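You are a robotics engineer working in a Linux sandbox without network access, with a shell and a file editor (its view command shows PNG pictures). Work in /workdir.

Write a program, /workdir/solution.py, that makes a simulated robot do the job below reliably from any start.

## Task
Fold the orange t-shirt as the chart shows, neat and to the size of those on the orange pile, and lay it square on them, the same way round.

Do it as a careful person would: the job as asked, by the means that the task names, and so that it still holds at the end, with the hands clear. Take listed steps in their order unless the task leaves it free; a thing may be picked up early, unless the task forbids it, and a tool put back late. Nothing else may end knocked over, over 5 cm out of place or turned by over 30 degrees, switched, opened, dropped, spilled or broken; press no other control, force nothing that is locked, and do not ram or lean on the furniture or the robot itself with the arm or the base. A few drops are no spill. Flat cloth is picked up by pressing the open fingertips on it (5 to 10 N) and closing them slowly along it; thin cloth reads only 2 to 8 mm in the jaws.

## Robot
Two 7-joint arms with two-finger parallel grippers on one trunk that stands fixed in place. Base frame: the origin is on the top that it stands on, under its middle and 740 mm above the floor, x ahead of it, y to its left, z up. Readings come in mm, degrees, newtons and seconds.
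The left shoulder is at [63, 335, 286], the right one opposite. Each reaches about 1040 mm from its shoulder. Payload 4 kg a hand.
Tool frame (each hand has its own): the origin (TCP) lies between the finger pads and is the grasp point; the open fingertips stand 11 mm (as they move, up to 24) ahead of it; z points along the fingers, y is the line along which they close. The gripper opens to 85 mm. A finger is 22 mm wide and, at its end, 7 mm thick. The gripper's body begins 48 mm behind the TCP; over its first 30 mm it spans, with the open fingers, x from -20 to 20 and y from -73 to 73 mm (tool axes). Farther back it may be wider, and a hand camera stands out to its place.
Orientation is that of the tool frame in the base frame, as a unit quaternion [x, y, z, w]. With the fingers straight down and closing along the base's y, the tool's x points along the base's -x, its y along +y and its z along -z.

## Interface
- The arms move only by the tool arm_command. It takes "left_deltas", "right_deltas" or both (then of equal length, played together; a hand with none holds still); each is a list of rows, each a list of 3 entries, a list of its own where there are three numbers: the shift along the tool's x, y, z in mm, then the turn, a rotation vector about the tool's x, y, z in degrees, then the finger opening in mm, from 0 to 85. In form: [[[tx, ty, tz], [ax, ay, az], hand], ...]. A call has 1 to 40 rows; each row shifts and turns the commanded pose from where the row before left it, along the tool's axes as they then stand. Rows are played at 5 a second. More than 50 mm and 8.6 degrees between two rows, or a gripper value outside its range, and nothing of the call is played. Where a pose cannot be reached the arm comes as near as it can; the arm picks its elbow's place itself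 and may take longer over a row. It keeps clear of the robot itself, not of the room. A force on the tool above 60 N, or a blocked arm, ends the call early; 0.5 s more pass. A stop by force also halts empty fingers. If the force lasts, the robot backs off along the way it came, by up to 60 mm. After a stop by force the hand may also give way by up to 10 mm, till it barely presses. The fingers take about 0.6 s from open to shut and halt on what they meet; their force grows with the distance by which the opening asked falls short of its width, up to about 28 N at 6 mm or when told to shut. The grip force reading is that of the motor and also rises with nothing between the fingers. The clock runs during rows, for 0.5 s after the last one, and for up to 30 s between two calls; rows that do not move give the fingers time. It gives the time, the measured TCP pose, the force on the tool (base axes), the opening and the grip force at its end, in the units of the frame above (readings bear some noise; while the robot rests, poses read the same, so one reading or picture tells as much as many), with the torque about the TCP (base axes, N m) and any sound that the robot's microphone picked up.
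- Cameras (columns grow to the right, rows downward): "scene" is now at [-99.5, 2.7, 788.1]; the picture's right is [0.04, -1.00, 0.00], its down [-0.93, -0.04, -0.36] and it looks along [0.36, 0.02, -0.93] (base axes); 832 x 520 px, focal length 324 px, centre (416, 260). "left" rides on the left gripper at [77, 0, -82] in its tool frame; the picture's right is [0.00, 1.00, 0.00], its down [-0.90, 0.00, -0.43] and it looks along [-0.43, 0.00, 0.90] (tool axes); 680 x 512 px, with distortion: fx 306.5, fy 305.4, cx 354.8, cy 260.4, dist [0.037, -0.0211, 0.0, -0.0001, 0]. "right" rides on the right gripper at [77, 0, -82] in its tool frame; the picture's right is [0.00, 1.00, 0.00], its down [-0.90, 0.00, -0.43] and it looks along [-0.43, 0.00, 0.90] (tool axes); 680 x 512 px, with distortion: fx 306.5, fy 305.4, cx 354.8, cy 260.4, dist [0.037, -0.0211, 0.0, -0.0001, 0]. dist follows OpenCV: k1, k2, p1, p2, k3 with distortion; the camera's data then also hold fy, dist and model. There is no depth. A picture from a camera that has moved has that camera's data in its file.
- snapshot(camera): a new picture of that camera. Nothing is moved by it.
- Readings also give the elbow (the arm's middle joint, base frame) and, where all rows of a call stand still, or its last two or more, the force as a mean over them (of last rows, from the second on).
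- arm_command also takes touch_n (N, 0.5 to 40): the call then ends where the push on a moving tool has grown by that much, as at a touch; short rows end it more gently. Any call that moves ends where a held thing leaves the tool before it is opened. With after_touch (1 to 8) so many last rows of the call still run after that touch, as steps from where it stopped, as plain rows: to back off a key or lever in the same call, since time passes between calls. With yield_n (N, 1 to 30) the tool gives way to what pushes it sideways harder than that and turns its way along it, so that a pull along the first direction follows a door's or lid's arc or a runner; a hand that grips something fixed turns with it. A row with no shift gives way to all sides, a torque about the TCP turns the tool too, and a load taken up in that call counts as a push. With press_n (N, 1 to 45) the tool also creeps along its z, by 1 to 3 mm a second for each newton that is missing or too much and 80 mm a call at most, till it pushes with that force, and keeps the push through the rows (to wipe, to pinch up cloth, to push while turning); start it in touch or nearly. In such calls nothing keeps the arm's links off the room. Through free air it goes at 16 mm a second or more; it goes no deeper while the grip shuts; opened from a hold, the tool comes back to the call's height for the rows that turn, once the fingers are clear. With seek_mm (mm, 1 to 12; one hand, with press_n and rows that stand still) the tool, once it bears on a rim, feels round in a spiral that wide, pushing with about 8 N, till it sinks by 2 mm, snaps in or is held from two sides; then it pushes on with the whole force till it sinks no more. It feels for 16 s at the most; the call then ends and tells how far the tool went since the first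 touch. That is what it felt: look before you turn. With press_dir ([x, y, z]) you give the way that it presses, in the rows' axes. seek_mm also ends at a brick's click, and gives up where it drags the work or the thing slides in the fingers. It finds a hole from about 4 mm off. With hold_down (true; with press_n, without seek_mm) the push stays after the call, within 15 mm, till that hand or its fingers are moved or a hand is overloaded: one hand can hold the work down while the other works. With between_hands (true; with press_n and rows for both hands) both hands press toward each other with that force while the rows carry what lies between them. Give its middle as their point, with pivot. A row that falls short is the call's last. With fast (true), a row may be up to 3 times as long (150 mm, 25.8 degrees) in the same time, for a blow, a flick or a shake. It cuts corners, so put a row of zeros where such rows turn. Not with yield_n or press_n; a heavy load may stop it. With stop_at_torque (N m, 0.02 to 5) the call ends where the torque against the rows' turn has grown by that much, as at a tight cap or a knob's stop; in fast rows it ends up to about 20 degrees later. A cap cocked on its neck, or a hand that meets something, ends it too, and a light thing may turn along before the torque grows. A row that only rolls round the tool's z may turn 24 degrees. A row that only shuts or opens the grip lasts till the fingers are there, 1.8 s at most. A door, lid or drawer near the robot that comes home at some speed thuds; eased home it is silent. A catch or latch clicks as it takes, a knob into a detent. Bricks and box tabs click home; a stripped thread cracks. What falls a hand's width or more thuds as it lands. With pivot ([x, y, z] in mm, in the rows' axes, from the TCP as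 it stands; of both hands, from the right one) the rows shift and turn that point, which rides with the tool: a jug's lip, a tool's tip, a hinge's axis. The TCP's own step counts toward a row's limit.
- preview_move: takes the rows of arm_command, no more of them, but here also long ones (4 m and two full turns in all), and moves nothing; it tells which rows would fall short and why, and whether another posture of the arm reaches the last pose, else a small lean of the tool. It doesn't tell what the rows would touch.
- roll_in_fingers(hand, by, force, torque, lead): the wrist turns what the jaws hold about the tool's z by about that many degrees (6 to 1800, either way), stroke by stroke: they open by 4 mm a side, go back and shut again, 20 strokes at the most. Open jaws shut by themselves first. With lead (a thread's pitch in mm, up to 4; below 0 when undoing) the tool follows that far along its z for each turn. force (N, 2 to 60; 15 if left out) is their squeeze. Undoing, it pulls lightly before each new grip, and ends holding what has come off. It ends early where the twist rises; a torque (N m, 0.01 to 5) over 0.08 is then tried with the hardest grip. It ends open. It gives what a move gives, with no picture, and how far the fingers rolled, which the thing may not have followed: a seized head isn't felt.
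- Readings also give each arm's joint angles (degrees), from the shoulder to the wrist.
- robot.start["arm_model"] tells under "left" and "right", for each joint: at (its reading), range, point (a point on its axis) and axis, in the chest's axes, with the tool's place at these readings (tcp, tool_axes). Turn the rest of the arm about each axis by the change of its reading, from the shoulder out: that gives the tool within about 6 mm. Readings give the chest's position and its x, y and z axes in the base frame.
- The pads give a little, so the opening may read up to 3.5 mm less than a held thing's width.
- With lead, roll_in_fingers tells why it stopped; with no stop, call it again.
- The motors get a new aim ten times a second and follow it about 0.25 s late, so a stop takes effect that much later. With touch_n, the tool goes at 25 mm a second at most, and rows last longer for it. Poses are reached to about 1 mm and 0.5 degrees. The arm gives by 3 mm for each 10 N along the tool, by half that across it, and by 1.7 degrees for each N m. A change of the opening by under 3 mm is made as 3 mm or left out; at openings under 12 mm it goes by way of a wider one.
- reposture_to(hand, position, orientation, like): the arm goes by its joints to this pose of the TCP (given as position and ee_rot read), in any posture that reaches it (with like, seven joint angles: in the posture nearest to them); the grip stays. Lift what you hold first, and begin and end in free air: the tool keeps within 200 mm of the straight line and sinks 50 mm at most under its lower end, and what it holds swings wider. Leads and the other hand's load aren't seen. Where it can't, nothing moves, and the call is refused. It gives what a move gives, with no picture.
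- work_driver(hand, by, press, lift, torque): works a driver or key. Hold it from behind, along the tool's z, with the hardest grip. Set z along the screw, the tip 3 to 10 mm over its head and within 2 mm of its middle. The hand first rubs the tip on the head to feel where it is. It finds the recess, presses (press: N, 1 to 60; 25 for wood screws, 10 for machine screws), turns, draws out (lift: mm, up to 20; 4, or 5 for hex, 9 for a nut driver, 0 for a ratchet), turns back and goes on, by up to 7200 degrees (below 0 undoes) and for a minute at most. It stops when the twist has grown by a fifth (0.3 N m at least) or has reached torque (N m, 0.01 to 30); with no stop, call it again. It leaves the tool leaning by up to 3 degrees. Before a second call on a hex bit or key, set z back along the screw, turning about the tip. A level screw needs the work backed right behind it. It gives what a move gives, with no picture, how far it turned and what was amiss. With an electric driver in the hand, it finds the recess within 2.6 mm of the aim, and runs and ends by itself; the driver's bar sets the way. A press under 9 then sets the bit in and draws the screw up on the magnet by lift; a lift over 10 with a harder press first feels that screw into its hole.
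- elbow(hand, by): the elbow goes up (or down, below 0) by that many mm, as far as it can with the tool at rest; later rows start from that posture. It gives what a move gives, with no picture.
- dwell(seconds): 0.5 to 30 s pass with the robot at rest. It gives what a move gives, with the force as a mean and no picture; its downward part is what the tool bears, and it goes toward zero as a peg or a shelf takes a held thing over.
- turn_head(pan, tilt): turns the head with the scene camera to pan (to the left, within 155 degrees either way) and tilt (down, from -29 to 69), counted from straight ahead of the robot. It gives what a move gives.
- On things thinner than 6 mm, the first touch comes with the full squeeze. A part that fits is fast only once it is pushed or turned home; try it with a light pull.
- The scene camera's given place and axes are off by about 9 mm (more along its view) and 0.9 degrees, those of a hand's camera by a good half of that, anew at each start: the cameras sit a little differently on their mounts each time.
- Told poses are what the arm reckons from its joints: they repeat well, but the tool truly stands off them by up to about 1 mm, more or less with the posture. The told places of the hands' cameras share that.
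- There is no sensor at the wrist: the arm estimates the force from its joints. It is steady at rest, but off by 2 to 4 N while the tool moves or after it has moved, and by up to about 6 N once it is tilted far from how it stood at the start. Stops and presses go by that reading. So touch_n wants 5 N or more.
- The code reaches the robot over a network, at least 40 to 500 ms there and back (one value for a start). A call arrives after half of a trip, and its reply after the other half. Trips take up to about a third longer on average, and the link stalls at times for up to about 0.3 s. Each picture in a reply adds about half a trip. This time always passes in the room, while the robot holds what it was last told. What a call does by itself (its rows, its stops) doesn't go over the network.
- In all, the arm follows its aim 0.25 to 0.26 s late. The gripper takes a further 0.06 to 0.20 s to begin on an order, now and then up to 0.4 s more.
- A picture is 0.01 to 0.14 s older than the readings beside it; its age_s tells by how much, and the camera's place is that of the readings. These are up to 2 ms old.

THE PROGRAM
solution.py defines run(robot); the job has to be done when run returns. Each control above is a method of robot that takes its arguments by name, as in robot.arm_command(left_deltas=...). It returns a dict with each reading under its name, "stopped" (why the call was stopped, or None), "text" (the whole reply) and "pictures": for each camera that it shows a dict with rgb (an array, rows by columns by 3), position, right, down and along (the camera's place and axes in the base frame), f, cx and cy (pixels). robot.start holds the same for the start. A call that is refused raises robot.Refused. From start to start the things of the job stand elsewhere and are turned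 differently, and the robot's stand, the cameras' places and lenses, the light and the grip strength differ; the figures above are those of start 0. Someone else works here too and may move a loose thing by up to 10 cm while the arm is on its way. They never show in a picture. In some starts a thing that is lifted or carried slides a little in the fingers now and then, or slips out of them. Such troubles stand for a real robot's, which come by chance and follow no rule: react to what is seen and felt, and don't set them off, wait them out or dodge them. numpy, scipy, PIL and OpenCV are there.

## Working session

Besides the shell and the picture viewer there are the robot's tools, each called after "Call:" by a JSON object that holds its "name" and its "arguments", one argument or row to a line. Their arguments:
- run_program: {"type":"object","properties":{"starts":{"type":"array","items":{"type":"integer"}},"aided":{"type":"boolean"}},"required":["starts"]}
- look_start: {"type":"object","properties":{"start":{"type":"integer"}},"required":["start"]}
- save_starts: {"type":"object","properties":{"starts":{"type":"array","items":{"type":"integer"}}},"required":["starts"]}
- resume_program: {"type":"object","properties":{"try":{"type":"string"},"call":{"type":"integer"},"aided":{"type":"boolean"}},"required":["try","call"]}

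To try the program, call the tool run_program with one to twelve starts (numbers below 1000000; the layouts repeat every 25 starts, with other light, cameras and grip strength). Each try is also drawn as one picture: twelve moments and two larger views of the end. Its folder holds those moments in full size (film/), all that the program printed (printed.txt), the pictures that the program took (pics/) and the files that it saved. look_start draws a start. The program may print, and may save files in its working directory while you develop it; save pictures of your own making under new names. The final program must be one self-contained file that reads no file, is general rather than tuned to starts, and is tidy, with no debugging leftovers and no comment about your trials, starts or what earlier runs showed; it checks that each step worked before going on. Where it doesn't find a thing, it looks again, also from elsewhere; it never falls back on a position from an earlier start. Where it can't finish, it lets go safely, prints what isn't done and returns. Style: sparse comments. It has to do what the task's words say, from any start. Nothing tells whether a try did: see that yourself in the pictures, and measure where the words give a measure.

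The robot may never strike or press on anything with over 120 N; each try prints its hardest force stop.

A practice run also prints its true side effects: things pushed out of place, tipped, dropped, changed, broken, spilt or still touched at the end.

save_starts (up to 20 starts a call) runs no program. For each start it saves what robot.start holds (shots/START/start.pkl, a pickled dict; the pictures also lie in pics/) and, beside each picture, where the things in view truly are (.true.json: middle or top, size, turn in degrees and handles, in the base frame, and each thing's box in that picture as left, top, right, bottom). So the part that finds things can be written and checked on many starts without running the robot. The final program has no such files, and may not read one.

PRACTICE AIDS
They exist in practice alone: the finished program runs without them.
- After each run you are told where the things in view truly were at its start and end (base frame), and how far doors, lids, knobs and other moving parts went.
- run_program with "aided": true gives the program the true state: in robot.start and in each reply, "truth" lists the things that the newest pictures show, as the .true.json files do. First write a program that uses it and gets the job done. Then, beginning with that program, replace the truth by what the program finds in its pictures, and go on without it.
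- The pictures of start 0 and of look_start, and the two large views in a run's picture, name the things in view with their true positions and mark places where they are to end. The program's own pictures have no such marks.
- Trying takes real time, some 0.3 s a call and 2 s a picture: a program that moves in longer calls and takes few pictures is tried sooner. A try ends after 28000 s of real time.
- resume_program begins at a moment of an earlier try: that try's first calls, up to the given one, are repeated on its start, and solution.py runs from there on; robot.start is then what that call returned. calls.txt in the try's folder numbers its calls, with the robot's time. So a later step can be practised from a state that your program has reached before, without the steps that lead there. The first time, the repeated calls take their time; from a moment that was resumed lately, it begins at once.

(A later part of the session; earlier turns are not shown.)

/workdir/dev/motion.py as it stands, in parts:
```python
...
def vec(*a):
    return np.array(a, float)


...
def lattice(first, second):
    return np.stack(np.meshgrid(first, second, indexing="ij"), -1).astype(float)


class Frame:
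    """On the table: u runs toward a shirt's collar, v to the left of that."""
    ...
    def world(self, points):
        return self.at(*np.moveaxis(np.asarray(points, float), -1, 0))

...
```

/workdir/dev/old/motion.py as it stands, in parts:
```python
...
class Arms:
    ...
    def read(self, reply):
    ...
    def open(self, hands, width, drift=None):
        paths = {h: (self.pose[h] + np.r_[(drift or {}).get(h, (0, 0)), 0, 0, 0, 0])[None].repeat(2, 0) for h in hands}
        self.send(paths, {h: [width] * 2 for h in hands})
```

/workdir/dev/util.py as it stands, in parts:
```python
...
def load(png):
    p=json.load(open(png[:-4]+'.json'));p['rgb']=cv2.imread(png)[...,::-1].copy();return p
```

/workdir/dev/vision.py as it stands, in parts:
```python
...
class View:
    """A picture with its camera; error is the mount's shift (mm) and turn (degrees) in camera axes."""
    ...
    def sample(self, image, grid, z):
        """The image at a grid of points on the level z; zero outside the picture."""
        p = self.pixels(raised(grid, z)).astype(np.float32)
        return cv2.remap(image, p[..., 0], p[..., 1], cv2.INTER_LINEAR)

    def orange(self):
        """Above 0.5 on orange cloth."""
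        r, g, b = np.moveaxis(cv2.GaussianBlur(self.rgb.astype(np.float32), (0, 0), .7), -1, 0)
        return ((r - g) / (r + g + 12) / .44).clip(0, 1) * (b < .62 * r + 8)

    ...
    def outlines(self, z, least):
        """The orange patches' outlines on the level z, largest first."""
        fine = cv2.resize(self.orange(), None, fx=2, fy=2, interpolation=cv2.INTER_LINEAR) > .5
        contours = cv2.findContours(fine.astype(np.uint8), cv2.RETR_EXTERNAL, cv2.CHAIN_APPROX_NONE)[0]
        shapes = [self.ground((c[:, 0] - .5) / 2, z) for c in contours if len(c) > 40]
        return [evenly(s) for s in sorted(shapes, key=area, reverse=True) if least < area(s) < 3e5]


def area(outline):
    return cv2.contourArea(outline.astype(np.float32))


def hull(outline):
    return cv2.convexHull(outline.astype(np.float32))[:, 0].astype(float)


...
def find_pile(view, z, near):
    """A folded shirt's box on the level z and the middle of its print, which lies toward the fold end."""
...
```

```bash
cd /workdir && cat dev/old/xlib.py dev/old/x4.py
```

```text
class Frame:
    """u runs from the hem to the collar, v to its left."""

    def __init__(self, origin, degrees):
        self.origin, self.degrees = np.array(origin[:2], float), float(degrees)
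        self.u = way(self.degrees)
        self.v = left_of(self.u)

    def at(self, u, v, z=0.):
        return np.r_[self.origin + u * self.u + v * self.v, z]

    def local(self, points):
        d = np.asarray(points)[..., :2] - self.origin
        return np.stack([d @ self.u, d @ self.v], -1)

LAY=__LAY__
def which(robot):
    c=np.array(truth(robot.start)['own_corners'])[:2,:2]
    return min(LAY,key=lambda k:np.abs(np.array(LAY[k]['hem'])-c).sum())

class X:
    def __init__(s,robot):
        s.robot=robot; s.arms=Arms(robot); s.k=which(robot); s.lay=LAY[s.k]; s.edge=s.lay['edge']
        pic=robot.start['pictures']['scene']; v=View(pic)
        hem,_=find_hem(v); px=v.pixels([np.r_[p,3] for p,_ in hem])
        s.hem=np.array(truth(robot.start)['own_corners'])[:2,:2]; s.inward=[d for _,d in hem]
        tc=s.hem+2*np.array(s.inward)
        s.err=least_squares(lambda e:np.r_[((View(pic,e).ground(px,3.)-tc)/1.5).ravel(),e/vec(7,7,12,.7,.7,.7)],np.zeros(6)).x
        log('err',np.round(s.err,1))
    def look(s,tag):
        r=s.robot.snapshot(camera='scene'); log_truth(tag,r)
        if 'pictures' not in r or isinstance(s.robot,globals().get('Mock',())): return None
        s.view=View(r['pictures']['scene'],s.err)
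        g=np.stack(np.meshgrid(np.arange(560,-160,-1.5),np.arange(400,-440,-1.5),indexing='ij'),-1)
        cv2.imwrite(f'o_{tag}.png',s.view.sample(s.view.rgb,g,4.)[...,::-1])
        return s.view
    def loop(s,near):
        sh=s.view.outlines(4.,15000.)
        return evenly(min(sh,key=lambda o:np.linalg.norm(o.mean(0)-near[:2])))
    def park(s):
        s.arms.travel({'left':vec(400,480,200,200,0,0),'right':vec(430,-520,200,160,0,0)},hold=vec(.3,.3,.3,.02,.1,.1)); s.arms.raise_elbows()
    def grab(s,wishes,bite=40.,drift=None):
        poses,cost=s.arms.grasp_poses(wishes); log('grasp cost %.0f'%cost,{h:np.int32(p).tolist() for h,p in poses.items()})
        s.arms.hover(poses,bite); s.arms.pinch(poses,drift)
    def first(s,F):
        a=s.arms; d=angle(s.hem[0]-s.hem[1]); turn=wrap(F.degrees-90-d)
        s.grab({h:(np.r_[p+24*i,3],d,12,turn,0) for h,p,i in zip(HANDS,s.hem,s.inward)})
        def pair(c,z,w,deg): return [np.r_[c[:2]+sg*w/2*way(deg),z] for sg in (1,-1)]
        e=d+turn; p0=[a.pose[h][:3] for h in HANDS]; m=(p0[0]+p0[1])/2
        K=[[p+vec(0,0,200) for p in p0],pair(vec(320,m[1]),490,335,d),pair(vec(320,m[1])/2+F.at(455,0)[:2]/2,490,335,d+turn/2),pair(F.at(465,0),490,338,e),
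           pair(F.at(440,0),430,338,e),pair(F.at(345,0),325,338,e),pair(F.at(175,0),160,338,e),pair(F.at(17,0),14,338,e)]
        a.carry({h:[k[i] for k in K] for i,h in enumerate(HANDS)},[0,0,turn/2,turn,turn,turn,turn,turn])
def side_line(P,axis,sign,lo,hi,beyond):
    """outer boundary: coordinate `axis` extreme in direction sign, for other coordinate in lo..hi"""
    q=P[(P[:,1-axis]>lo)&(P[:,1-axis]<hi)&(sign*P[:,axis]>beyond)]
    return fit_line(q)

def find_neck(loop,near):
    hull=cv2.convexHull(loop.astype(np.float32),returnPoints=False).ravel(); hull.sort()
    best=None
    for i,j in zip(hull,np.roll(hull,-1)):
        arc=loop[np.arange(i,i+(j-i)%len(loop)+1)%len(loop)]; ch=arc[-1]-arc[0]; n=np.linalg.norm(ch)
        depth=abs((arc-arc[0])@left_of(unit(ch))).max(); mid=(arc[0]+arc[-1])/2
        miss=np.linalg.norm(mid-near[:2])
        if 70<n<135 and 7<depth<45 and miss<110 and (best is None or miss<best[0]): best=(miss,mid)
    return None if best is None else best[1]
def edge_v(P,sign,lo,hi):
    """outermost v as a line in u"""
    q=[]
    for u in np.arange(lo,hi,6.):
        m=P[abs(P[:,0]-u)<3]
        if len(m): q.append((u,sign*(sign*m[:,1]).max()))
    p,d=fit_line(np.array(q)); return p,d*np.sign(d[0])
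def edge_u(P,sign,lo,hi):
    p,d=edge_v(P[:,::-1],sign,lo,hi); return p[::-1],d[::-1]
def v_at(line,u): return line[0][1]+(u-line[0][0])*line[1][1]/line[1][0]
def u_at(line,v): return line[0][0]+(v-line[0][1])*line[1][0]/line[1][1]
def mount(x,F,side,off,lo=30,hi=260):
    """frame from the neck and the hem corner on one side"""
    loop=x.loop(F.at(235,0)); neck=find_neck(loop,F.at(465,0))
    for _ in range(2):
        P=F.local(loop); c=crossing(edge_u(P,-1,-70,70),edge_v(P,side,lo,hi)); c=F.at(*c)[:2]
        if neck is None: deg=F.degrees+angle(edge_v(P,side,lo,hi)[1]); o=c-side*off*left_of(way(deg))
        else: o=c-side*off*F.v; deg=F.degrees+wrap(angle(neck-o)-F.degrees)
        F=Frame(o,deg)
    F.length=470. if neck is None else F.local(neck)[0]
    log('frame',np.int32(F.origin),round(F.degrees,1),'len',int(F.length),'neck',neck is not None)
    return F,F.local(loop)
def flip_over(x,starts,ends,var,zend,tag,rise=.85):
    """starts/ends: hand->xy"""
    a=x.arms; ways={}; onward={}
    for h in starts:
        p0=a.pose[h].copy(); s=p0[:2]; e=ends[h][:2]; d=unit(e-s); r=np.linalg.norm(e-s)/2; onward[h]=d; ways[h]=[]
        for k,(f,z) in enumerate([(.25,.55*r*rise/.85),(1,rise*r),(1.7,.5*r+zend),(2,zend+var['lean']*.3)]):
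            lean=p0[4:]+(-d*var['lean']-p0[4:])*(k+1)/4
            ways[h].append((np.r_[s+d*r*f,z,p0[3],lean],vec(5,5,5,.1,.3,.3)))
    a.follow(ways,25.)
    let_go(x,onward,var)
def let_go(x,onward,var):
    a=x.arms; w=24.
    a.open(list(onward),w,{h:d*(w/2 if var['sweep'] else 0) for h,d in onward.items()})
    a.follow({h:[(a.pose[h]+np.r_[d*(40 if var['sweep'] else 25),0 if var['sweep'] else 20,0,0,0],vec(5,5,5,.1,.3,.3))] for h,d in onward.items()},14.)
def edge_grab(x,edges,var,z=3.,bite=None,to_come={},lean={}):
    """edges: hand -> (edge point, inward direction)"""
    bite=bite or var['bite']; inset=var['depth']*bite/var['bite']-bite/2
    x.grab({h:(np.r_[p[:2]+d*inset,z],angle(d),10,to_come.get(h,0),lean.get(h,0)) for h,(p,d) in edges.items()},bite,{h:d*bite/2*var['drift'] for h,(p,d) in edges.items()})

def v_edge(P,u,sign):
    m=P[abs(P[:,0]-u)<8]; v=sign*m[:,1]; return sign*v[v>v.max()-8].mean()
def u_edge(P,v,sign): return v_edge(P[:,::-1],v,sign)

def run(robot):
    x=X(robot); a=x.arms; var=VAR[round(robot.start['pictures']['scene']['f'],1)]; log('layout',x.k,'var',var)
    robot.turn_head(pan=0,tilt=69); t=np.clip((x.edge-364)/60,0,1)
    F=Frame((262+20*t,205),270)
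    x.first(F)
    a.open(HANDS,36.)
    x.park(); P=None; W=100.
    sl=vec(365,-215); F.length=470; hv=-175
    if x.look('1'):
        F,P=mount(x,F,-1,175); hv=v_edge(P,22,-1)
        q=P[(P[:,0]>355)&(P[:,0]<385)]; sl=q[q[:,1].argmin()]; log('sleeve',np.int32(sl))
    pts={'left':vec(20,hv),'right':sl}
    edge_grab(x,{h:(F.at(*p),F.v) for h,p in pts.items()},var)
    flip_over(x,pts,{h:F.at(p[0],-2*W-p[1]-(12,36)[h=='right']) for h,p in pts.items()},var,12,'2')
    x.park(); A=(vec(0,-W),vec(1,0)); pts={'left':vec(50,-W),'right':vec(385,-W)}
    if x.look('2'):
        P=F.local(x.loop(F.at(235,0))); A=edge_v(P,-1,20,430); log('A edge %.0f %.0f'%(v_at(A,30),v_at(A,420)))
        pts={h:vec(p[0],v_edge(P,p[0],-1)) for h,p in pts.items()}
    G=Frame(vec(148+17*t,-55+15*t)-235*way(256+6*t),256+6*t)
    edge_grab(x,{h:(F.at(*p),F.v) for h,p in pts.items()},var,6.,44.)
    q={h:F.local(a.pose[h]) for h in HANDS}
    a.carry({h:[F.at(*p,14),G.at(*p,14)] for h,p in q.items()},[0,wrap(G.degrees-F.degrees)],22.)
    a.open(HANDS,36.)
    x.park(); F=G; F.length=470; sl=vec(345,255); hv=175
    if x.look('3'):
        F,P=mount(x,F,1,175,30,230); A=edge_v(P,-1,20,430); log('A edge %.0f %.0f'%(v_at(A,30),v_at(A,420))); hv=v_edge(P,22,1)
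        q=P[(P[:,0]>300)&(P[:,0]<430)]; q=q[(F.origin+q@np.array([F.u,F.v]))[:,0]<x.edge-14]; sl=q[(q[:,1]+.2*q[:,0]).argmax()]; log('sleeve',np.int32(sl))
    pts={'left':vec(20,hv),'right':sl+vec(-6,-5)}
    edge_grab(x,{h:(F.at(*p),-F.v) for h,p in pts.items()},var)
    flip_over(x,pts,{h:F.at(p[0],2*W-p[1]+(22,46)[h=='right']) for h,p in pts.items()},var,14,'4')
    x.park(); B=(vec(0,W),vec(1,0)); pts={'left':vec(0,-75),'right':vec(0,75)}
    if x.look('4'):
        P=F.local(x.loop(F.at(235,0))); A=edge_v(P,-1,20,430); B=edge_v(P,1,20,430)
        log('A edge %.0f %.0f B edge %.0f %.0f'%(v_at(A,30),v_at(A,420),v_at(B,30),v_at(B,420)))
        pts={h:vec(u_edge(P,v,-1),v) for h,v in (('left',v_edge(P,25,-1)+24),('right',v_edge(P,25,1)-24))}
    edge_grab(x,{h:(F.at(*p),F.u) for h,p in pts.items()},var,6.)
    q={h:F.local(a.pose[h]) for h in HANDS}; mid=(q['left'][1]+q['right'][1])/2
    for h in HANDS: q[h][1]+=var['taut']/2*np.sign(q[h][1]-mid)
    a.carry({h:[F.at(*p,30),F.at(p[0]-20,p[1]+15,110),F.at(-10,p[1]+25,195)] for h,p in q.items()},[0,-2,-4],22.)
    neck=F.at(320,10)[:2]
    if x.look('5a'):
        tn=np.array(truth(robot.snapshot(camera='scene'))['neck'][:2])+17*F.u; n=find_neck(x.loop(F.at(200,0)),F.at(320,0)); log('neck seen',n,'truth',tn); neck=tn if n is None else n
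    d=unit(neck-F.at(-10,25)[:2]); d=unit(d+F.u); G=Frame(neck-470*d,angle(d)); log('neck',np.int32(neck),G.degrees)
    ways={}
    for h,p in q.items():
        p0=a.pose[h].copy(); ways[h]=[]
        for k,(u,z) in enumerate([(250,200),(355,150),(412,80),(436,26+.3*var['lean'])]):
            ways[h].append((np.r_[G.at(u,p[1],z),p0[3],p0[4:]+(-d*var['lean']-p0[4:])*(k+1)/4],vec(5,5,5,1,.3,.3)))
    a.follow(ways,25.); let_go(x,{h:d for h in HANDS},var)
    x.park(); pts={'left':vec(228,105-var['inset']),'right':vec(228,-105+var['inset'])}
    if x.look('5'):
        P=G.local(x.loop(G.at(350,0))); log('package',np.int32(P.min(0)),np.int32(P.max(0))); u0=u_edge(P,0,-1)
        A=edge_v(P,-1,u0+15,u0+190); B=edge_v(P,1,u0+15,u0+190)
        pts={h:vec(u_edge(P,v,-1),v) for h,v in (('right',v_edge(P,u0+25,-1)+var['inset']),('left',v_edge(P,u0+25,1)-var['inset']))}
    c=x.lay['pyaw']+90; T=Frame(np.array(x.lay['pile'])-122*way(c),c)
    turn=(c-(G.degrees-180))%360
    edge_grab(x,{h:(G.at(*p),G.u) for h,p in pts.items()},var,8.,var['big'],{'left':turn+40,'right':turn+130},{'left':-G.v*var['side']})
    p0={h:a.pose[h].copy() for h in HANDS}; half=np.linalg.norm((p0['left']-p0['right'])[:2])/2+var['taut']/2; m=(p0['left']+p0['right'])[:2]/2
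    sg={'left':1,'right':-1}
    def both(K,wl):
        ways={}
        for h in HANDS:
            ways[h]=[]
            for p,f,beta in K:
                u=way(G.degrees+turn*f); v=left_of(u); lean=v*(p0[h][4:]@G.v)-u*beta
                ways[h].append((np.r_[p[:2]+v*half*sg[h],p[2],p0[h][3]+turn*f,lean],vec(5,5,5,.5,wl,wl)))
        return ways
    K=[(np.r_[m+G.u*20,70],0,0),(np.r_[m+G.u*70,200],0,0),(np.r_[m+G.u*120+vec(40,0),315],0,0),(vec(340,-260,320),.55,0),(T.at(40,0,320),1,0),(T.at(245,0,315),1,0)]
    a.follow(both(K,.1),30.)
    robot.snapshot(camera='scene'); robot.snapshot(camera='right'); robot.snapshot(camera='left')
    b=var['beta']
    a.follow(both([(T.at(245,0,275),1,0),(T.at(205,0,232),1,0),(T.at(105,0,140),1,b/2),(T.at(14,0,62+.2*b),1,b)],.15),22.)
    w=28.; a.open(HANDS,w)
    a.follow({h:[(a.pose[h]+np.r_[-tool_axes(a.pose[h])[:,2]*30-np.r_[T.u*15,0],0,0,0],vec(5,5,5,.1,.3,.3))] for h in HANDS},14.)
    a.travel({'left':vec(450,50,300,150,0,0)})
    m=T.at(122,0); over=np.r_[m[:2]+unit(m[:2]-SHOULDER['right'][:2])*30,260,heading('right',m)+180,0,0]
    a.travel({'right':over},{'right':85.}); r=robot.snapshot(camera='right'); log_truth('6',r)
    if 'pictures' in r and not isinstance(robot,globals().get('Mock',())):
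        v=View(r['pictures']['right']); g=np.stack(np.meshgrid(np.arange(290,-50,-1.),np.arange(170,-170,-1.),indexing='ij'),-1)
        cv2.imwrite('o_6.png',v.sample(v.rgb,T.origin+g@np.array([T.u,T.v]),60.)[...,::-1])
        a.travel({'right':np.r_[T.at(-60,0,200),over[3],0,0]}); robot.snapshot(camera='right')
V=lambda drift,taut,inset,big,side,beta: dict(bite=36.,depth=25,drift=drift,lean=22,sweep=1,big=big,taut=taut,inset=inset,side=side,beta=beta)
VAR=__VAR__
```

```bash
cd /workdir && cat dev/dry.py dev/mock.py dev/util.py dev/grid.py dev/loc.py dev/mont.py dev/var.txt; python3 -c "
import json
d=json.load(open('dev/layouts.json'))
print(type(d))
for k in (d if isinstance(d,dict) else range(len(d))): print(k,d[k])
"; cat shots/0/pics/000_scene.true.json; ls runs | tail -50 | tr '\n' ' '
```

```text
import sys,os,time
sys.path.insert(0,'/workdir/dev'); from mock import Mock
os.makedirs('/tmp/dry',exist_ok=True); os.chdir('/tmp/dry')
exec(open('/workdir/solution.py').read())
for i in sys.argv[1:]:
    open('log.txt','w').close(); t=time.time(); run(Mock(int(i))); print('=====',i,'%.1f s'%(time.time()-t))
    L=open('log.txt').read().split('\n')
    print('\n'.join(l[:230] for l in L if len(sys.argv)==2 or 'strain' in l or 'cost' in l))
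import numpy as np, pickle, copy
from scipy.spatial.transform import Rotation as R
class Mock:
    class Refused(Exception): pass
    def __init__(s,i):
        import json
        s.start=pickle.load(open(f'/workdir/shots/{i}/start.pkl','rb')); s.start['truth']=json.load(open(f'/workdir/shots/{i}/pics/000_scene.true.json'))['things']
        s.s=dict(s.start); s.s['text']=''; s.hd={}
    def arm_command(s,left_deltas=None,right_deltas=None,**k):
        s.s=dict(s.s); n=0
        if left_deltas and right_deltas: assert len(left_deltas)==len(right_deltas)
        for h,rows in (('left',left_deltas),('right',right_deltas)):
            if not rows: continue
            n=len(rows); assert 1<=n<=40
            p=np.array(s.s[h+'_position']); r=R.from_quat(s.s[h+'_ee_rot'])
            for t,a,w in rows:
                assert np.linalg.norm(t)<=50 and np.linalg.norm(a)<=8.6 and 0<=w<=85
                p=p+r.apply(t); r=r*R.from_rotvec(a,degrees=True)
            s.s[h+'_position']=p.tolist(); s.s[h+'_ee_rot']=r.as_quat().tolist(); s.s[h+'_gripper_width']=max(w,3)
            sg=1 if h=='right' else -1; sh=np.array([60,-330*sg]); z=r.apply([0,0,1]); wr=(p-310*z)[:2]-sh; hd=np.degrees(np.arctan2(wr[1],wr[0]))
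            old=s.hd.get(h); s.hd[h]=hd; q=list(s.s[h+'_joint angles'])
            if old is None: o=np.array(s.start[h+'_position'])[:2]-sh; old=np.degrees(np.arctan2(o[1],o[0]))
            x=r.apply([-1,0,0]); l=np.cross([0,0,-1],z); n_=np.linalg.norm(l)
            if n_>1e-6: x=R.from_rotvec(-l/n_*np.arccos(-z[2])).apply(x)
            guess=sg*q[6]-sum(a[2] for t,a,w in rows)-((hd-old+180)%360-180); roll=np.degrees(np.arctan2(x[1],x[0]))-hd-180
            q[6]=sg*(guess+(roll-guess+180)%360-180); s.s[h+'_joint angles']=q
        s.s['time']+=n*.2+.6
        return s.s
    def snapshot(s,camera): return s.s
    def turn_head(s,**k): return s.s
    def reposture_to(s,**k): return s.s
    def dwell(s,**k): return s.s
import numpy as np, cv2, pickle, json
def project(p,P):
    d=np.asarray(P,float)-np.array(p['position'])
    x=d@np.array(p['right']);y=d@np.array(p['down']);z=d@np.array(p['along'])
    ok=z>1
    z=np.where(ok,z,1)
    x=x/z;y=y/z
    if 'dist' in p:
        k=p['dist'];r2=x*x+y*y
        ok&=r2<3
        s=1+k[0]*r2+k[1]*r2*r2+k[4]*r2**3
        x,y=x*s+2*k[2]*x*y+k[3]*(r2+2*x*x),y*s+k[2]*(r2+2*y*y)+2*k[3]*x*y
    u=p['cx']+p['f']*x; v=p['cy']+p.get('fy',p['f'])*y
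    return np.where(ok,u,-1e4),np.where(ok,v,-1e4)
def ortho(p,x0,x1,y0,y1,res,z=0):
    xs=np.arange(x1,x0,-res);ys=np.arange(y1,y0,-res)
    X,Y=np.meshgrid(xs,ys,indexing='ij')
    u,v=project(p,np.stack([X,Y,np.full_like(X,z)],-1))
    return cv2.remap(np.ascontiguousarray(p['rgb']),u.astype(np.float32),v.astype(np.float32),cv2.INTER_LINEAR)
def load(png):
    p=json.load(open(png[:-4]+'.json'));p['rgb']=cv2.imread(png)[...,::-1].copy();return p
import sys,cv2,numpy as np,os
# grid.py run starts(comma) tags(comma) scale [rows per start group]
run=sys.argv[1]; starts=sys.argv[2].split(','); tags=sys.argv[3].split(','); sc=float(sys.argv[4]); per=int(sys.argv[5]) if len(sys.argv)>5 else 1
crop=eval(sys.argv[6]) if len(sys.argv)>6 else (60,400,100,500)
H,W=crop[1]-crop[0],crop[3]-crop[2]; ims=[]
for s in starts:
    for t in tags:
        f=f'/workdir/runs/{run}_start{s}/o_{t}.png'; a=np.zeros((H,W,3),np.uint8)
        if os.path.exists(f):
            b=cv2.imread(f)
            if b.shape[:2]==(480,560): a=b[crop[0]:crop[1],crop[2]:crop[3]]
            else: k=min(H/b.shape[0],W/b.shape[1]); b=cv2.resize(b,None,fx=k,fy=k,interpolation=cv2.INTER_AREA)[:H,:W]; a[:b.shape[0],:b.shape[1]]=b
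            m=a[...,2].astype(int)-a[...,1]>30
            if m.sum()>500: a=np.clip(a*(185/np.percentile(a[...,2][m],70)),0,255).astype(np.uint8)
        a=cv2.resize(a,None,fx=sc,fy=sc,interpolation=cv2.INTER_AREA if sc<1 else cv2.INTER_CUBIC); cv2.putText(a,f'{s}:{t}',(3,14),0,.5,(0,255,255),1); ims.append(a)
n=len(tags)*per
while len(ims)%n: ims.append(ims[0]*0)
cv2.imwrite('/workdir/pics/t.png',np.vstack([np.hstack(ims[i:i+n]) for i in range(0,len(ims),n)]))
import sys,re,numpy as np,json
L=json.load(open('/workdir/dev/layouts.json'))
for s in sys.argv[2].split(','):
    print('==',s)
    for l in open(f'/workdir/runs/{sys.argv[1]}_start{s}/log.txt'):
        m=re.match(r'## (\w+) t=\S+ (\[\[.*?\]\]) (\[.*?\]) top (\S+) c (.*)',l)
        if not m or m[1] not in sys.argv[3].split(','): continue
        own,neck,top,c=np.array(eval(m[2])),np.array(eval(m[3])),m[4],np.array(eval(m[5]))
        mid=c.mean(0)[:2]; e=[c[1]-c[0]+c[2]-c[3],c[3]-c[0]+c[2]-c[1]]; e=[x[:2]/np.linalg.norm(x[:2]) for x in e]
        d=neck[:2]-mid; u=max(e+[-x for x in e],key=lambda x:x@d)
        if m[1][0]>='6':
            l=L[str(int(s)%25)]; mid=np.array(l['pile']); a=np.radians(l['pyaw']+90); u=np.array([np.cos(a),np.sin(a)])
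        v=np.array([-u[1],u[0]]); f=lambda P:' '.join('(%d,%d,%d)'%((p[:2]-mid)@u,(p[:2]-mid)@v,p[2]) for p in P)
        print(m[1],'top',top,'hem',f(own[:2]),'cuff',f(own[2:]),'neck',f([neck]),'box',f(c))
import sys,glob,cv2,numpy as np
# mont.py cols scale files...
cols=int(sys.argv[1]); sc=float(sys.argv[2]); fs=sys.argv[3:]
ims=[cv2.imread(f) for f in fs]
Hh=max(i.shape[0] for i in ims); W=max(i.shape[1] for i in ims)
out=np.zeros((Hh*((len(ims)+cols-1)//cols),W*cols,3),np.uint8)
for k,(i,f) in enumerate(zip(ims,fs)):
    p=f.split('/'); lab=(p[1] if len(p)>2 else '')+' '+p[-1][:-4]
    cv2.putText(i,lab,(5,int(16/sc)),0,.5/sc,(0,255,255),max(1,int(1/sc)))
    out[k//cols*Hh:k//cols*Hh+i.shape[0],k%cols*W:k%cols*W+i.shape[1]]=i
cv2.imwrite('/workdir/pics/t.png',cv2.resize(out,None,fx=sc,fy=sc,interpolation=cv2.INTER_AREA))
{2:V(0,4,20,44.,28,35),4:V(1,4,20,44.,28,10),7:V(0,4,30,44.,28,10),10:V(1,8,20,56.,28,10),
 12:V(0,8,16,36.,28,10),13:V(1,0,24,56.,16,35),0:V(0,4,20,44.,28,35),9:V(1,4,20,44.,28,10),
 11:V(0,8,30,56.,16,35),14:V(1,4,16,36.,28,35),18:V(0,0,20,44.,36,0),20:V(1,8,24,44.,16,20)}
<class 'dict'>
0 {'a': 0, 'edge': 364.0, 'pile': [114.0, -535.0], 'pyaw': 108.0, 'hem': [[191.0, 34.0], [239.0, -290.0]]}
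1 {'a': 45, 'edge': 362.0, 'pile': [573.0, -408.0], 'pyaw': 156.0, 'hem': [[253.0, 26.0], [509.0, -178.0]]}
2 {'a': 0, 'edge': 436.0, 'pile': [225.0, -543.0], 'pyaw': 103.0, 'hem': [[353.0, -46.0], [296.0, -369.0]]}
3 {'a': 45, 'edge': 320.0, 'pile': [473.0, -360.0], 'pyaw': 125.0, 'hem': [[156.0, 58.0], [407.0, -152.0]]}
4 {'a': 0, 'edge': 434.0, 'pile': [148.0, -612.0], 'pyaw': 115.0, 'hem': [[317.0, -39.0], [286.0, -365.0]]}
5 {'a': 180, 'edge': 86.0, 'pile': [152.0, 526.0], 'pyaw': -77.0, 'hem': [[174.0, -39.0], [39.0, 260.0]]}
6 {'a': 45, 'edge': 336.0, 'pile': [439.0, -375.0], 'pyaw': 134.0, 'hem': [[208.0, 95.0], [401.0, -171.0]]}
7 {'a': 0, 'edge': 426.0, 'pile': [210.0, -549.0], 'pyaw': 69.0, 'hem': [[260.0, -23.0], [272.0, -350.0]]}
8 {'a': 45, 'edge': 324.0, 'pile': [589.0, -475.0], 'pyaw': 134.0, 'hem': [[307.0, -57.0], [559.0, -266.0]]}
9 {'a': 0, 'edge': 374.0, 'pile': [149.0, -533.0], 'pyaw': 78.0, 'hem': [[221.0, 3.0], [243.0, -324.0]]}
10 {'a': 0, 'edge': 434.0, 'pile': [165.0, -574.0], 'pyaw': 67.0, 'hem': [[340.0, -89.0], [257.0, -406.0]]}
11 {'a': 0, 'edge': 384.0, 'pile': [119.0, -541.0], 'pyaw': 118.0, 'hem': [[229.0, -12.0], [262.0, -339.0]]}
12 {'a': 0, 'edge': 442.0, 'pile': [187.0, -602.0], 'pyaw': 74.0, 'hem': [[332.0, -71.0], [209.0, -375.0]]}
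13 {'a': 0, 'edge': 424.0, 'pile': [215.0, -557.0], 'pyaw': 109.0, 'hem': [[293.0, 21.0], [332.0, -305.0]]}
14 {'a': 0, 'edge': 386.0, 'pile': [198.0, -560.0], 'pyaw': 97.0, 'hem': [[277.0, 6.0], [263.0, -321.0]]}
15 {'a': 0, 'edge': 418.0, 'pile': [187.0, -582.0], 'pyaw': 113.0, 'hem': [[335.0, -54.0], [247.0, -370.0]]}
16 {'a': 45, 'edge': 325.0, 'pile': [498.0, -345.0], 'pyaw': 137.0, 'hem': [[233.0, 99.0], [356.0, -205.0]]}
17 {'a': 45, 'edge': 298.0, 'pile': [623.0, -531.0], 'pyaw': 141.0, 'hem': [[245.0, -35.0], [530.0, -197.0]]}
18 {'a': 0, 'edge': 440.0, 'pile': [223.0, -596.0], 'pyaw': 70.0, 'hem': [[313.0, -73.0], [211.0, -385.0]]}
19 {'a': 0, 'edge': 398.0, 'pile': [149.0, -562.0], 'pyaw': 81.0, 'hem': [[234.0, -16.0], [203.0, -343.0]]}
20 {'a': 0, 'edge': 370.0, 'pile': [124.0, -547.0], 'pyaw': 94.0, 'hem': [[209.0, 0.0], [213.0, -328.0]]}
21 {'a': 0, 'edge': 444.0, 'pile': [241.0, -556.0], 'pyaw': 100.0, 'hem': [[345.0, -24.0], [314.0, -351.0]]}
22 {'a': 0, 'edge': 420.0, 'pile': [212.0, -612.0], 'pyaw': 108.0, 'hem': [[354.0, -80.0], [280.0, -399.0]]}
23 {'a': 45, 'edge': 348.0, 'pile': [484.0, -312.0], 'pyaw': 141.0, 'hem': [[204.0, 109.0], [357.0, -181.0]]}
24 {'a': 45, 'edge': 340.0, 'pile': [661.0, -464.0], 'pyaw': 121.0, 'hem': [[338.0, -71.0], [524.0, -341.0]]}
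{"time_s": 0.0, "things": [{"name": "orange t-shirt", "centre": [66.0, -145.0, 23.0], "corners": [[191.0, 34.0, 2.0], [-62.0, -109.0, 28.0], [-5.0, -231.0, 12.0], [290.0, -176.0, 3.0]], "top_z": 104.0, "own_corners": [[191.0, 34.0, 2.0], [239.0, -290.0, 2.0], [-18.0, -210.0, 1.0], [-43.0, -130.0, 1.0]], "lies_open": 0.38, "neck": [12.0, -184.0, 34.0], "box": [413, 238, 539, 379]}, {"name": "folded orange t-shirt", "centre": [114.0, -535.0, 31.0], "size": [215.0, 244.0, 21.0], "yaw": 108.0, "tilt": 0, "foot_top_z": [21.0, 41.0], "box": [597, 259, 714, 367]}, {"name": "folded orange t-shirt", "centre": [116.0, -544.0, 10.0], "size": [215.0, 244.0, 21.0], "yaw": 105.0, "tilt": 0, "foot_top_z": [-2.0, 22.0], "box": [595, 263, 634, 363]}]}002_start1 004_start1 005_start0 006_start2 006_start8 007_start2 008_start13 008_start2 008_start21 008_start27 009_start0 009_start10 009_start12 009_start13 009_start2 009_start4 009_start7 009_start9 010_start10 010_start12 010_start13 010_start15 010_start18 010_start2 010_start21 010_start22 010_start27 010_start29 010_start4 010_start7 011_start2 012_start0 012_start10 012_start11 012_start12 012_start13 012_start14 012_start18 012_start2 012_start20 012_start4 012_start7 012_start9 013_start10 013_start12 013_start13 013_start2 013_start4 013_start7 
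```

View /workdir/start0/pics/000_scene.png

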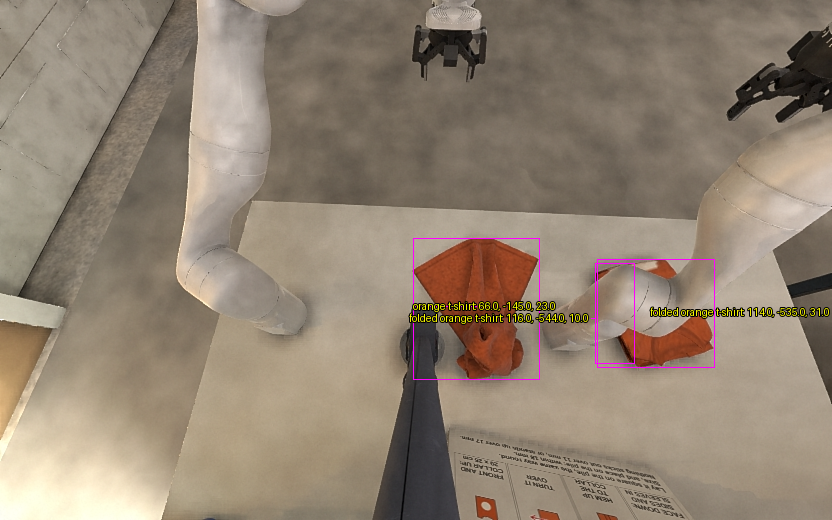

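```bash
cd /workdir && python3 dev/mont.py 3 0.62 shots/{1,3,8,17,24,5}/pics/000_scene.png && cp pics/t.png pics/t1.png && python3 dev/grid.py 012 2,0,13 1,2,3,4,5a,5 0.62 && cp pics/t.png pics/t2.png
```

```text
(no output)
```

View /workdir/pics/t1.png

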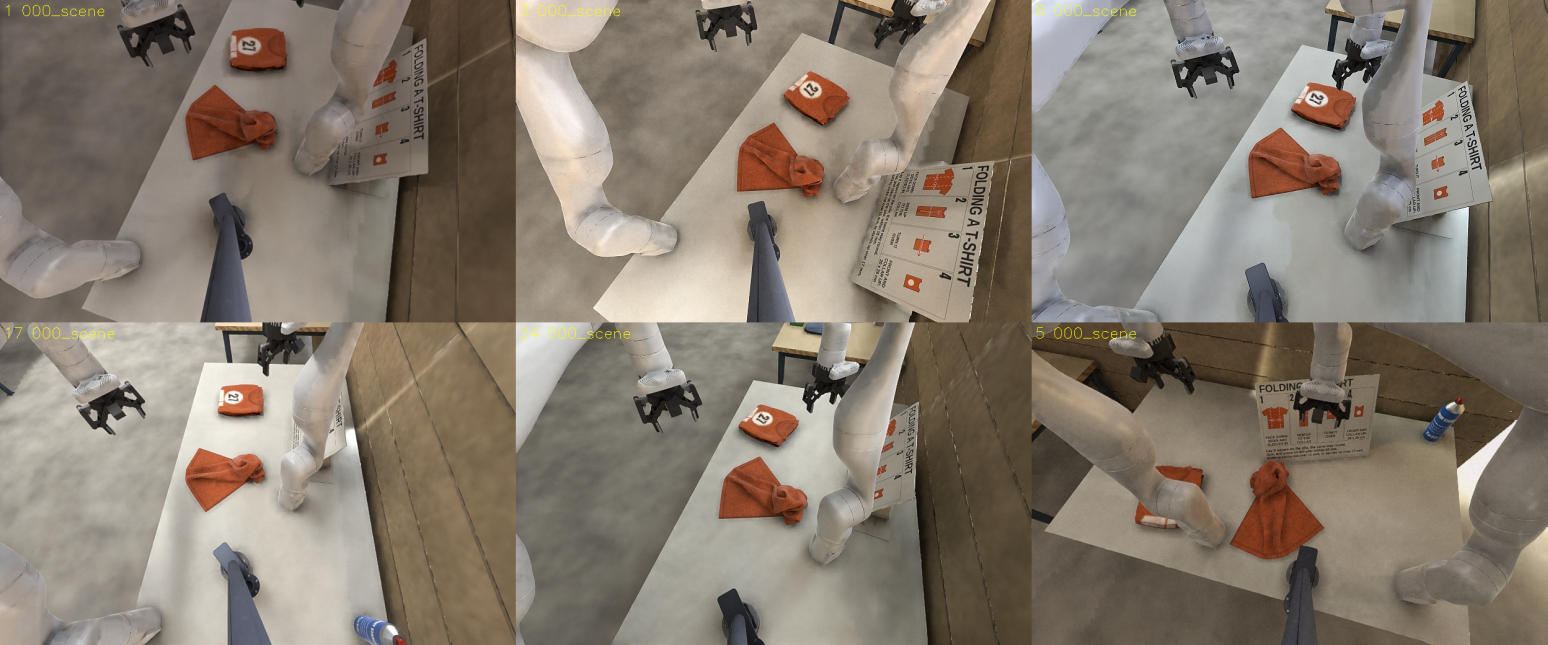

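View /workdir/pics/t2.png

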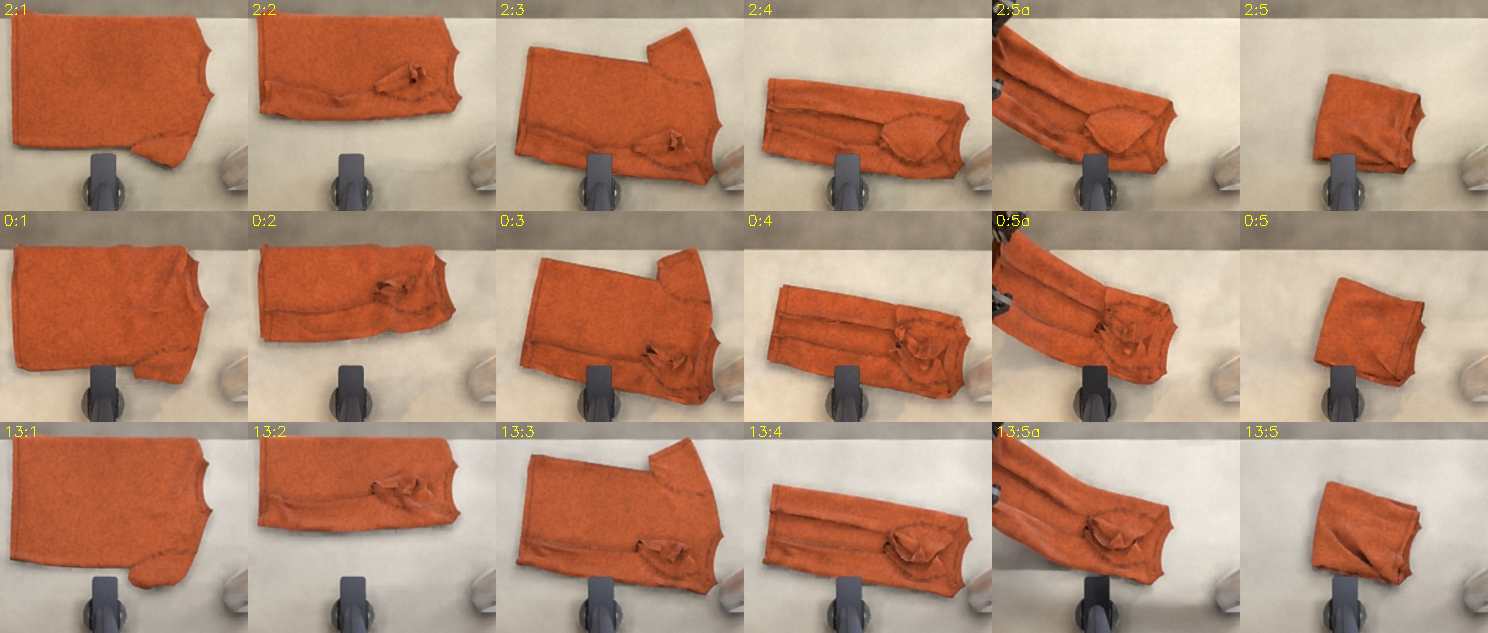

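```bash
cd /workdir && ls runs/012_start0/pics | head -40 && ls runs/012_start*/pics/*_right.png | tail -30 && cat > /tmp/t1.py <<'E'
import sys,glob; sys.path.insert(0,'/workdir/dev')
from util import load
exec(open('dev/motion.py').read()+open('dev/vision.py').read())
for i in (1,3,6,8,16,17,23,24):
    v=View(load(f'shots/{i}/pics/000_scene.png'))
    print(i,find_pile(v,41.,vec(550,-400)))
for f in sorted(glob.glob('runs/012_start*/pics/*_scene.png')):
    if '00' in f[-13:-10] or '01' in f[-13:-11]:
        v=View(load(f)); print(f,[(int(area(o)),np.int32(o.mean(0)).tolist()) for o in v.outlines(20.,500.)])
E
python3 /tmp/t1.py
```

```text
000_left.json
000_left.png
000_right.json
000_right.png
000_scene.json
000_scene.png
016_scene.json
016_scene.png
030_scene.json
030_scene.png
042_scene.json
042_scene.png
056_scene.json
056_scene.png
063_scene.json
063_scene.png
064_scene.json
064_scene.png
073_scene.json
073_scene.png
079_scene.json
079_scene.png
080_right.json
080_right.png
081_left.json
081_left.png
088_right.json
088_right.png
090_right.json
090_right.png
runs/012_start13/pics/087_right.png
runs/012_start13/pics/089_right.png
runs/012_start14/pics/000_right.png
runs/012_start14/pics/080_right.png
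runs/012_start14/pics/088_right.png
runs/012_start14/pics/090_right.png
runs/012_start18/pics/000_right.png
runs/012_start18/pics/080_right.png
runs/012_start18/pics/088_right.png
runs/012_start18/pics/090_right.png
runs/012_start2/pics/000_right.png
runs/012_start2/pics/079_right.png
runs/012_start2/pics/087_right.png
runs/012_start2/pics/089_right.png
runs/012_start20/pics/000_right.png
runs/012_start20/pics/078_right.png
runs/012_start20/pics/086_right.png
runs/012_start20/pics/088_right.png
runs/012_start4/pics/000_right.png
runs/012_start4/pics/078_right.png
runs/012_start4/pics/086_right.png
runs/012_start4/pics/088_right.png
runs/012_start7/pics/000_right.png
runs/012_start7/pics/078_right.png
runs/012_start7/pics/086_right.png
runs/012_start7/pics/089_right.png
runs/012_start9/pics/000_right.png
runs/012_start9/pics/080_right.png
runs/012_start9/pics/088_right.png
runs/012_start9/pics/090_right.png
1 None
3 None
6 None
8 None
16 None
17 None
23 None
24 None
runs/012_start0/pics/000_scene.png [(62345, [106, -144]), (14068, [24, -577]), (1627, [200, -604]), (1110, [-315, -143])]
runs/012_start0/pics/016_scene.png [(128188, [208, -16]), (13741, [22, -575]), (1927, [197, -604]), (1110, [-315, -142]), (754, [-328, -265]), (741, [-328, -380])]
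runs/012_start10/pics/000_scene.png [(59623, [210, -215]), (11263, [115, -620]), (4496, [264, -544]), (3197, [-246, -440]), (1427, [-224, -318]), (624, [-204, -197])]
runs/012_start10/pics/016_scene.png [(140594, [264, 3]), (5789, [81, -613]), (4693, [259, -540]), (3475, [-255, -447]), (1518, [-233, -324]), (755, [-193, -81]), (677, [-212, -202])]
runs/012_start11/pics/000_scene.png [(60792, [154, -178]), (20479, [69, -568]), (3281, [-338, -513]), (1452, [-292, -395]), (740, [-207, -163]), (643, [-249, -279])]
runs/012_start11/pics/016_scene.png [(125913, [232, -4]), (13465, [46, -565]), (2197, [218, -577]), (755, [-215, -170]), (670, [-257, -286])]
runs/012_start12/pics/000_scene.png [(63074, [190, -167]), (10530, [130, -638]), (6323, [276, -544]), (3991, [-201, -534]), (1865, [-198, -407]), (946, [-195, -157]), (900, [-196, -282])]
runs/012_start12/pics/016_scene.png [(137212, [270, 15]), (6547, [263, -548]), (6472, [101, -638]), (4130, [-211, -541]), (1920, [-208, -414]), (957, [-205, -163]), (843, [-206, -289])]
runs/012_start13/pics/000_scene.png [(60355, [211, -142]), (4908, [254, -472]), (3711, [264, -599]), (3613, [-202, -303]), (1703, [-198, -181]), (865, [131, -647]), (765, [-195, -57])]
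runs/012_start13/pics/016_scene.png [(137301, [253, -7]), (6400, [256, -610]), (5200, [251, -471]), (3595, [-205, -313]), (1702, [-201, -190])]
runs/012_start14/pics/000_scene.png [(61453, [180, -154]), (4964, [123, -631]), (4327, [-268, -565]), (3510, [275, -497]), (1988, [-272, -439]), (1806, [289, -628]), (1019, [-284, -192]), (945, [-278, -316])]
runs/012_start14/pics/016_scene.png [(129306, [234, -8]), (4734, [-273, -571]), (4565, [266, -489]), (3682, [265, -628]), (2155, [-277, -445]), (1759, [111, -641]), (1077, [-289, -197]), (979, [-282, -322])]
runs/012_start18/pics/000_scene.png [(63001, [179, -202]), (10389, [291, -570]), (5522, [146, -664]), (3354, [-259, -580]), (1519, [-226, -456]), (742, [-166, -212]), (686, [-196, -333])]
runs/012_start18/pics/016_scene.png [(143861, [273, -8]), (11058, [282, -571]), (3426, [-261, -582]), (1657, [118, -656]), (1574, [-229, -459]), (765, [-169, -216]), (723, [-198, -337])]
runs/012_start2/pics/000_scene.png [(60938, [238, -186]), (6638, [283, -472]), (4475, [-217, -476]), (3380, [315, -604]), (2114, [-237, -352]), (1054, [-278, -109]), (931, [-257, -229])]
runs/012_start2/pics/016_scene.png [(142750, [268, -5]), (7340, [285, -601]), (6673, [284, -463]), (4679, [-219, -477]), (2165, [-238, -354]), (1027, [-258, -231])]
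runs/012_start20/pics/000_scene.png [(58632, [111, -164]), (16926, [62, -565]), (4159, [-296, -409]), (1887, [-289, -287]), (942, [-281, -45]), (876, [-285, -166])]
runs/012_start20/pics/016_scene.png [(126082, [223, -15]), (12823, [53, -561]), (4397, [-296, -416]), (1994, [-289, -293]), (923, [-284, -172]), (899, [216, -604])]
runs/012_start4/pics/000_scene.png [(61986, [210, -187]), (20087, [101, -652]), (3777, [-169, -332]), (1753, [-169, -206]), (838, [-171, -82])]
runs/012_start4/pics/016_scene.png [(141050, [268, -5]), (15655, [87, -655]), (3859, [-171, -339]), (1778, [-172, -213]), (1346, [260, -646]), (848, [-174, -88])]
runs/012_start7/pics/000_scene.png [(62787, [169, -177]), (7850, [286, -502]), (4234, [-230, -653]), (2327, [107, -594]), (1959, [-232, -526]), (1006, [-238, -276]), (953, [-234, -401])]
runs/012_start7/pics/016_scene.png [(146631, [255, 0]), (8638, [275, -501]), (3474, [247, -634]), (2533, [-227, -645]), (1589, [-231, -536]), (955, [-240, -416]), (827, [-241, -290])]
runs/012_start9/pics/000_scene.png [(60067, [137, -164]), (8754, [71, -562]), (4007, [-250, -420]), (2941, [251, -495]), (1823, [-240, -295]), (889, [-225, -48]), (838, [-232, -171])]
runs/012_start9/pics/016_scene.png [(125644, [229, -7]), (6436, [66, -563]), (3978, [-248, -425]), (2805, [250, -491]), (1848, [-239, -298]), (985, [234, -622]), (792, [-231, -173])]
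```

```bash
cd /workdir && cat > /tmp/t1.py <<'E'
import sys,glob; sys.path.insert(0,'/workdir/dev')
from util import load
exec(open('dev/motion.py').read()+open('dev/vision.py').read())
ims=[]
for f in [f'shots/{i}/pics/000_scene.png' for i in (1,3,6,8,16,17,23,24)]+[f'shots/{i}/pics/000_right.png' for i in range(25)]:
    view=View(load(f)); z=41.
    for loop in view.outlines(z,25000.):
        rim = hull(loop)
        middle, sides, degrees = cv2.minAreaRect(rim.astype(np.float32))
        if min(sides)<150 or max(sides)>320: continue
        print(f,np.int32(middle),np.int32(sides),round(area(rim)/np.prod(sides),2),round(area(loop)/area(rim),2))
        g=Frame(middle,degrees).world(lattice(np.arange(-150,150,1.),np.arange(-150,150,1.)))
        ims.append(np.vstack([view.sample(view.rgb,g,z)[...,::-1],np.dstack([np.uint8(view.sample(view.orange(),g,z)>.5)*255]*3)]))
ims=ims[:12]
while len(ims)%6: ims.append(ims[0]*0)
cv2.imwrite('pics/t.png',cv2.resize(np.vstack([np.hstack(ims[i:i+6]) for i in range(0,len(ims),6)]),None,fx=.75,fy=.75))
E
python3 /tmp/t1.py
```

```text
shots/1/pics/000_scene.png [ 606 -416] [239 244] 0.91 0.75
shots/3/pics/000_scene.png [ 217 -130] [313 285] 0.74 0.88
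shots/3/pics/000_scene.png [ 443 -352] [224 212] 0.93 0.77
shots/6/pics/000_scene.png [ 438 -371] [228 222] 0.93 0.76
shots/8/pics/000_scene.png [ 364 -238] [309 281] 0.73 0.87
shots/8/pics/000_scene.png [ 557 -461] [217 215] 0.93 0.75
shots/16/pics/000_scene.png [ 195 -110] [312 280] 0.73 0.88
shots/16/pics/000_scene.png [ 467 -332] [220 209] 0.92 0.76
shots/17/pics/000_scene.png [ 332 -210] [309 275] 0.73 0.88
shots/17/pics/000_scene.png [ 598 -516] [217 218] 0.91 0.75
shots/23/pics/000_scene.png [217 -95] [315 285] 0.73 0.88
shots/23/pics/000_scene.png [ 488 -303] [225 216] 0.93 0.76
shots/24/pics/000_scene.png [ 337 -249] [312 281] 0.74 0.88
shots/24/pics/000_scene.png [ 622 -432] [221 212] 0.93 0.76
shots/1/pics/000_right.png [ 342 -213] [287 151] 0.84 0.89
shots/1/pics/000_right.png [ 560 -412] [223 200] 0.93 0.76
shots/2/pics/000_right.png [ 287 -251] [206 259] 0.76 1.0
shots/3/pics/000_right.png [ 459 -368] [223 203] 0.93 0.76
shots/6/pics/000_right.png [ 432 -372] [228 204] 0.94 0.76
shots/8/pics/000_right.png [ 378 -262] [294 202] 0.82 0.91
shots/8/pics/000_right.png [ 583 -475] [230 207] 0.93 0.75
shots/16/pics/000_right.png [ 492 -352] [231 208] 0.94 0.77
shots/17/pics/000_right.png [ 612 -536] [225 206] 0.93 0.75
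shots/23/pics/000_right.png [ 476 -317] [223 199] 0.92 0.76
shots/24/pics/000_right.png [ 366 -289] [284 201] 0.83 0.92
shots/24/pics/000_right.png [ 651 -473] [228 202] 0.91 0.74
```

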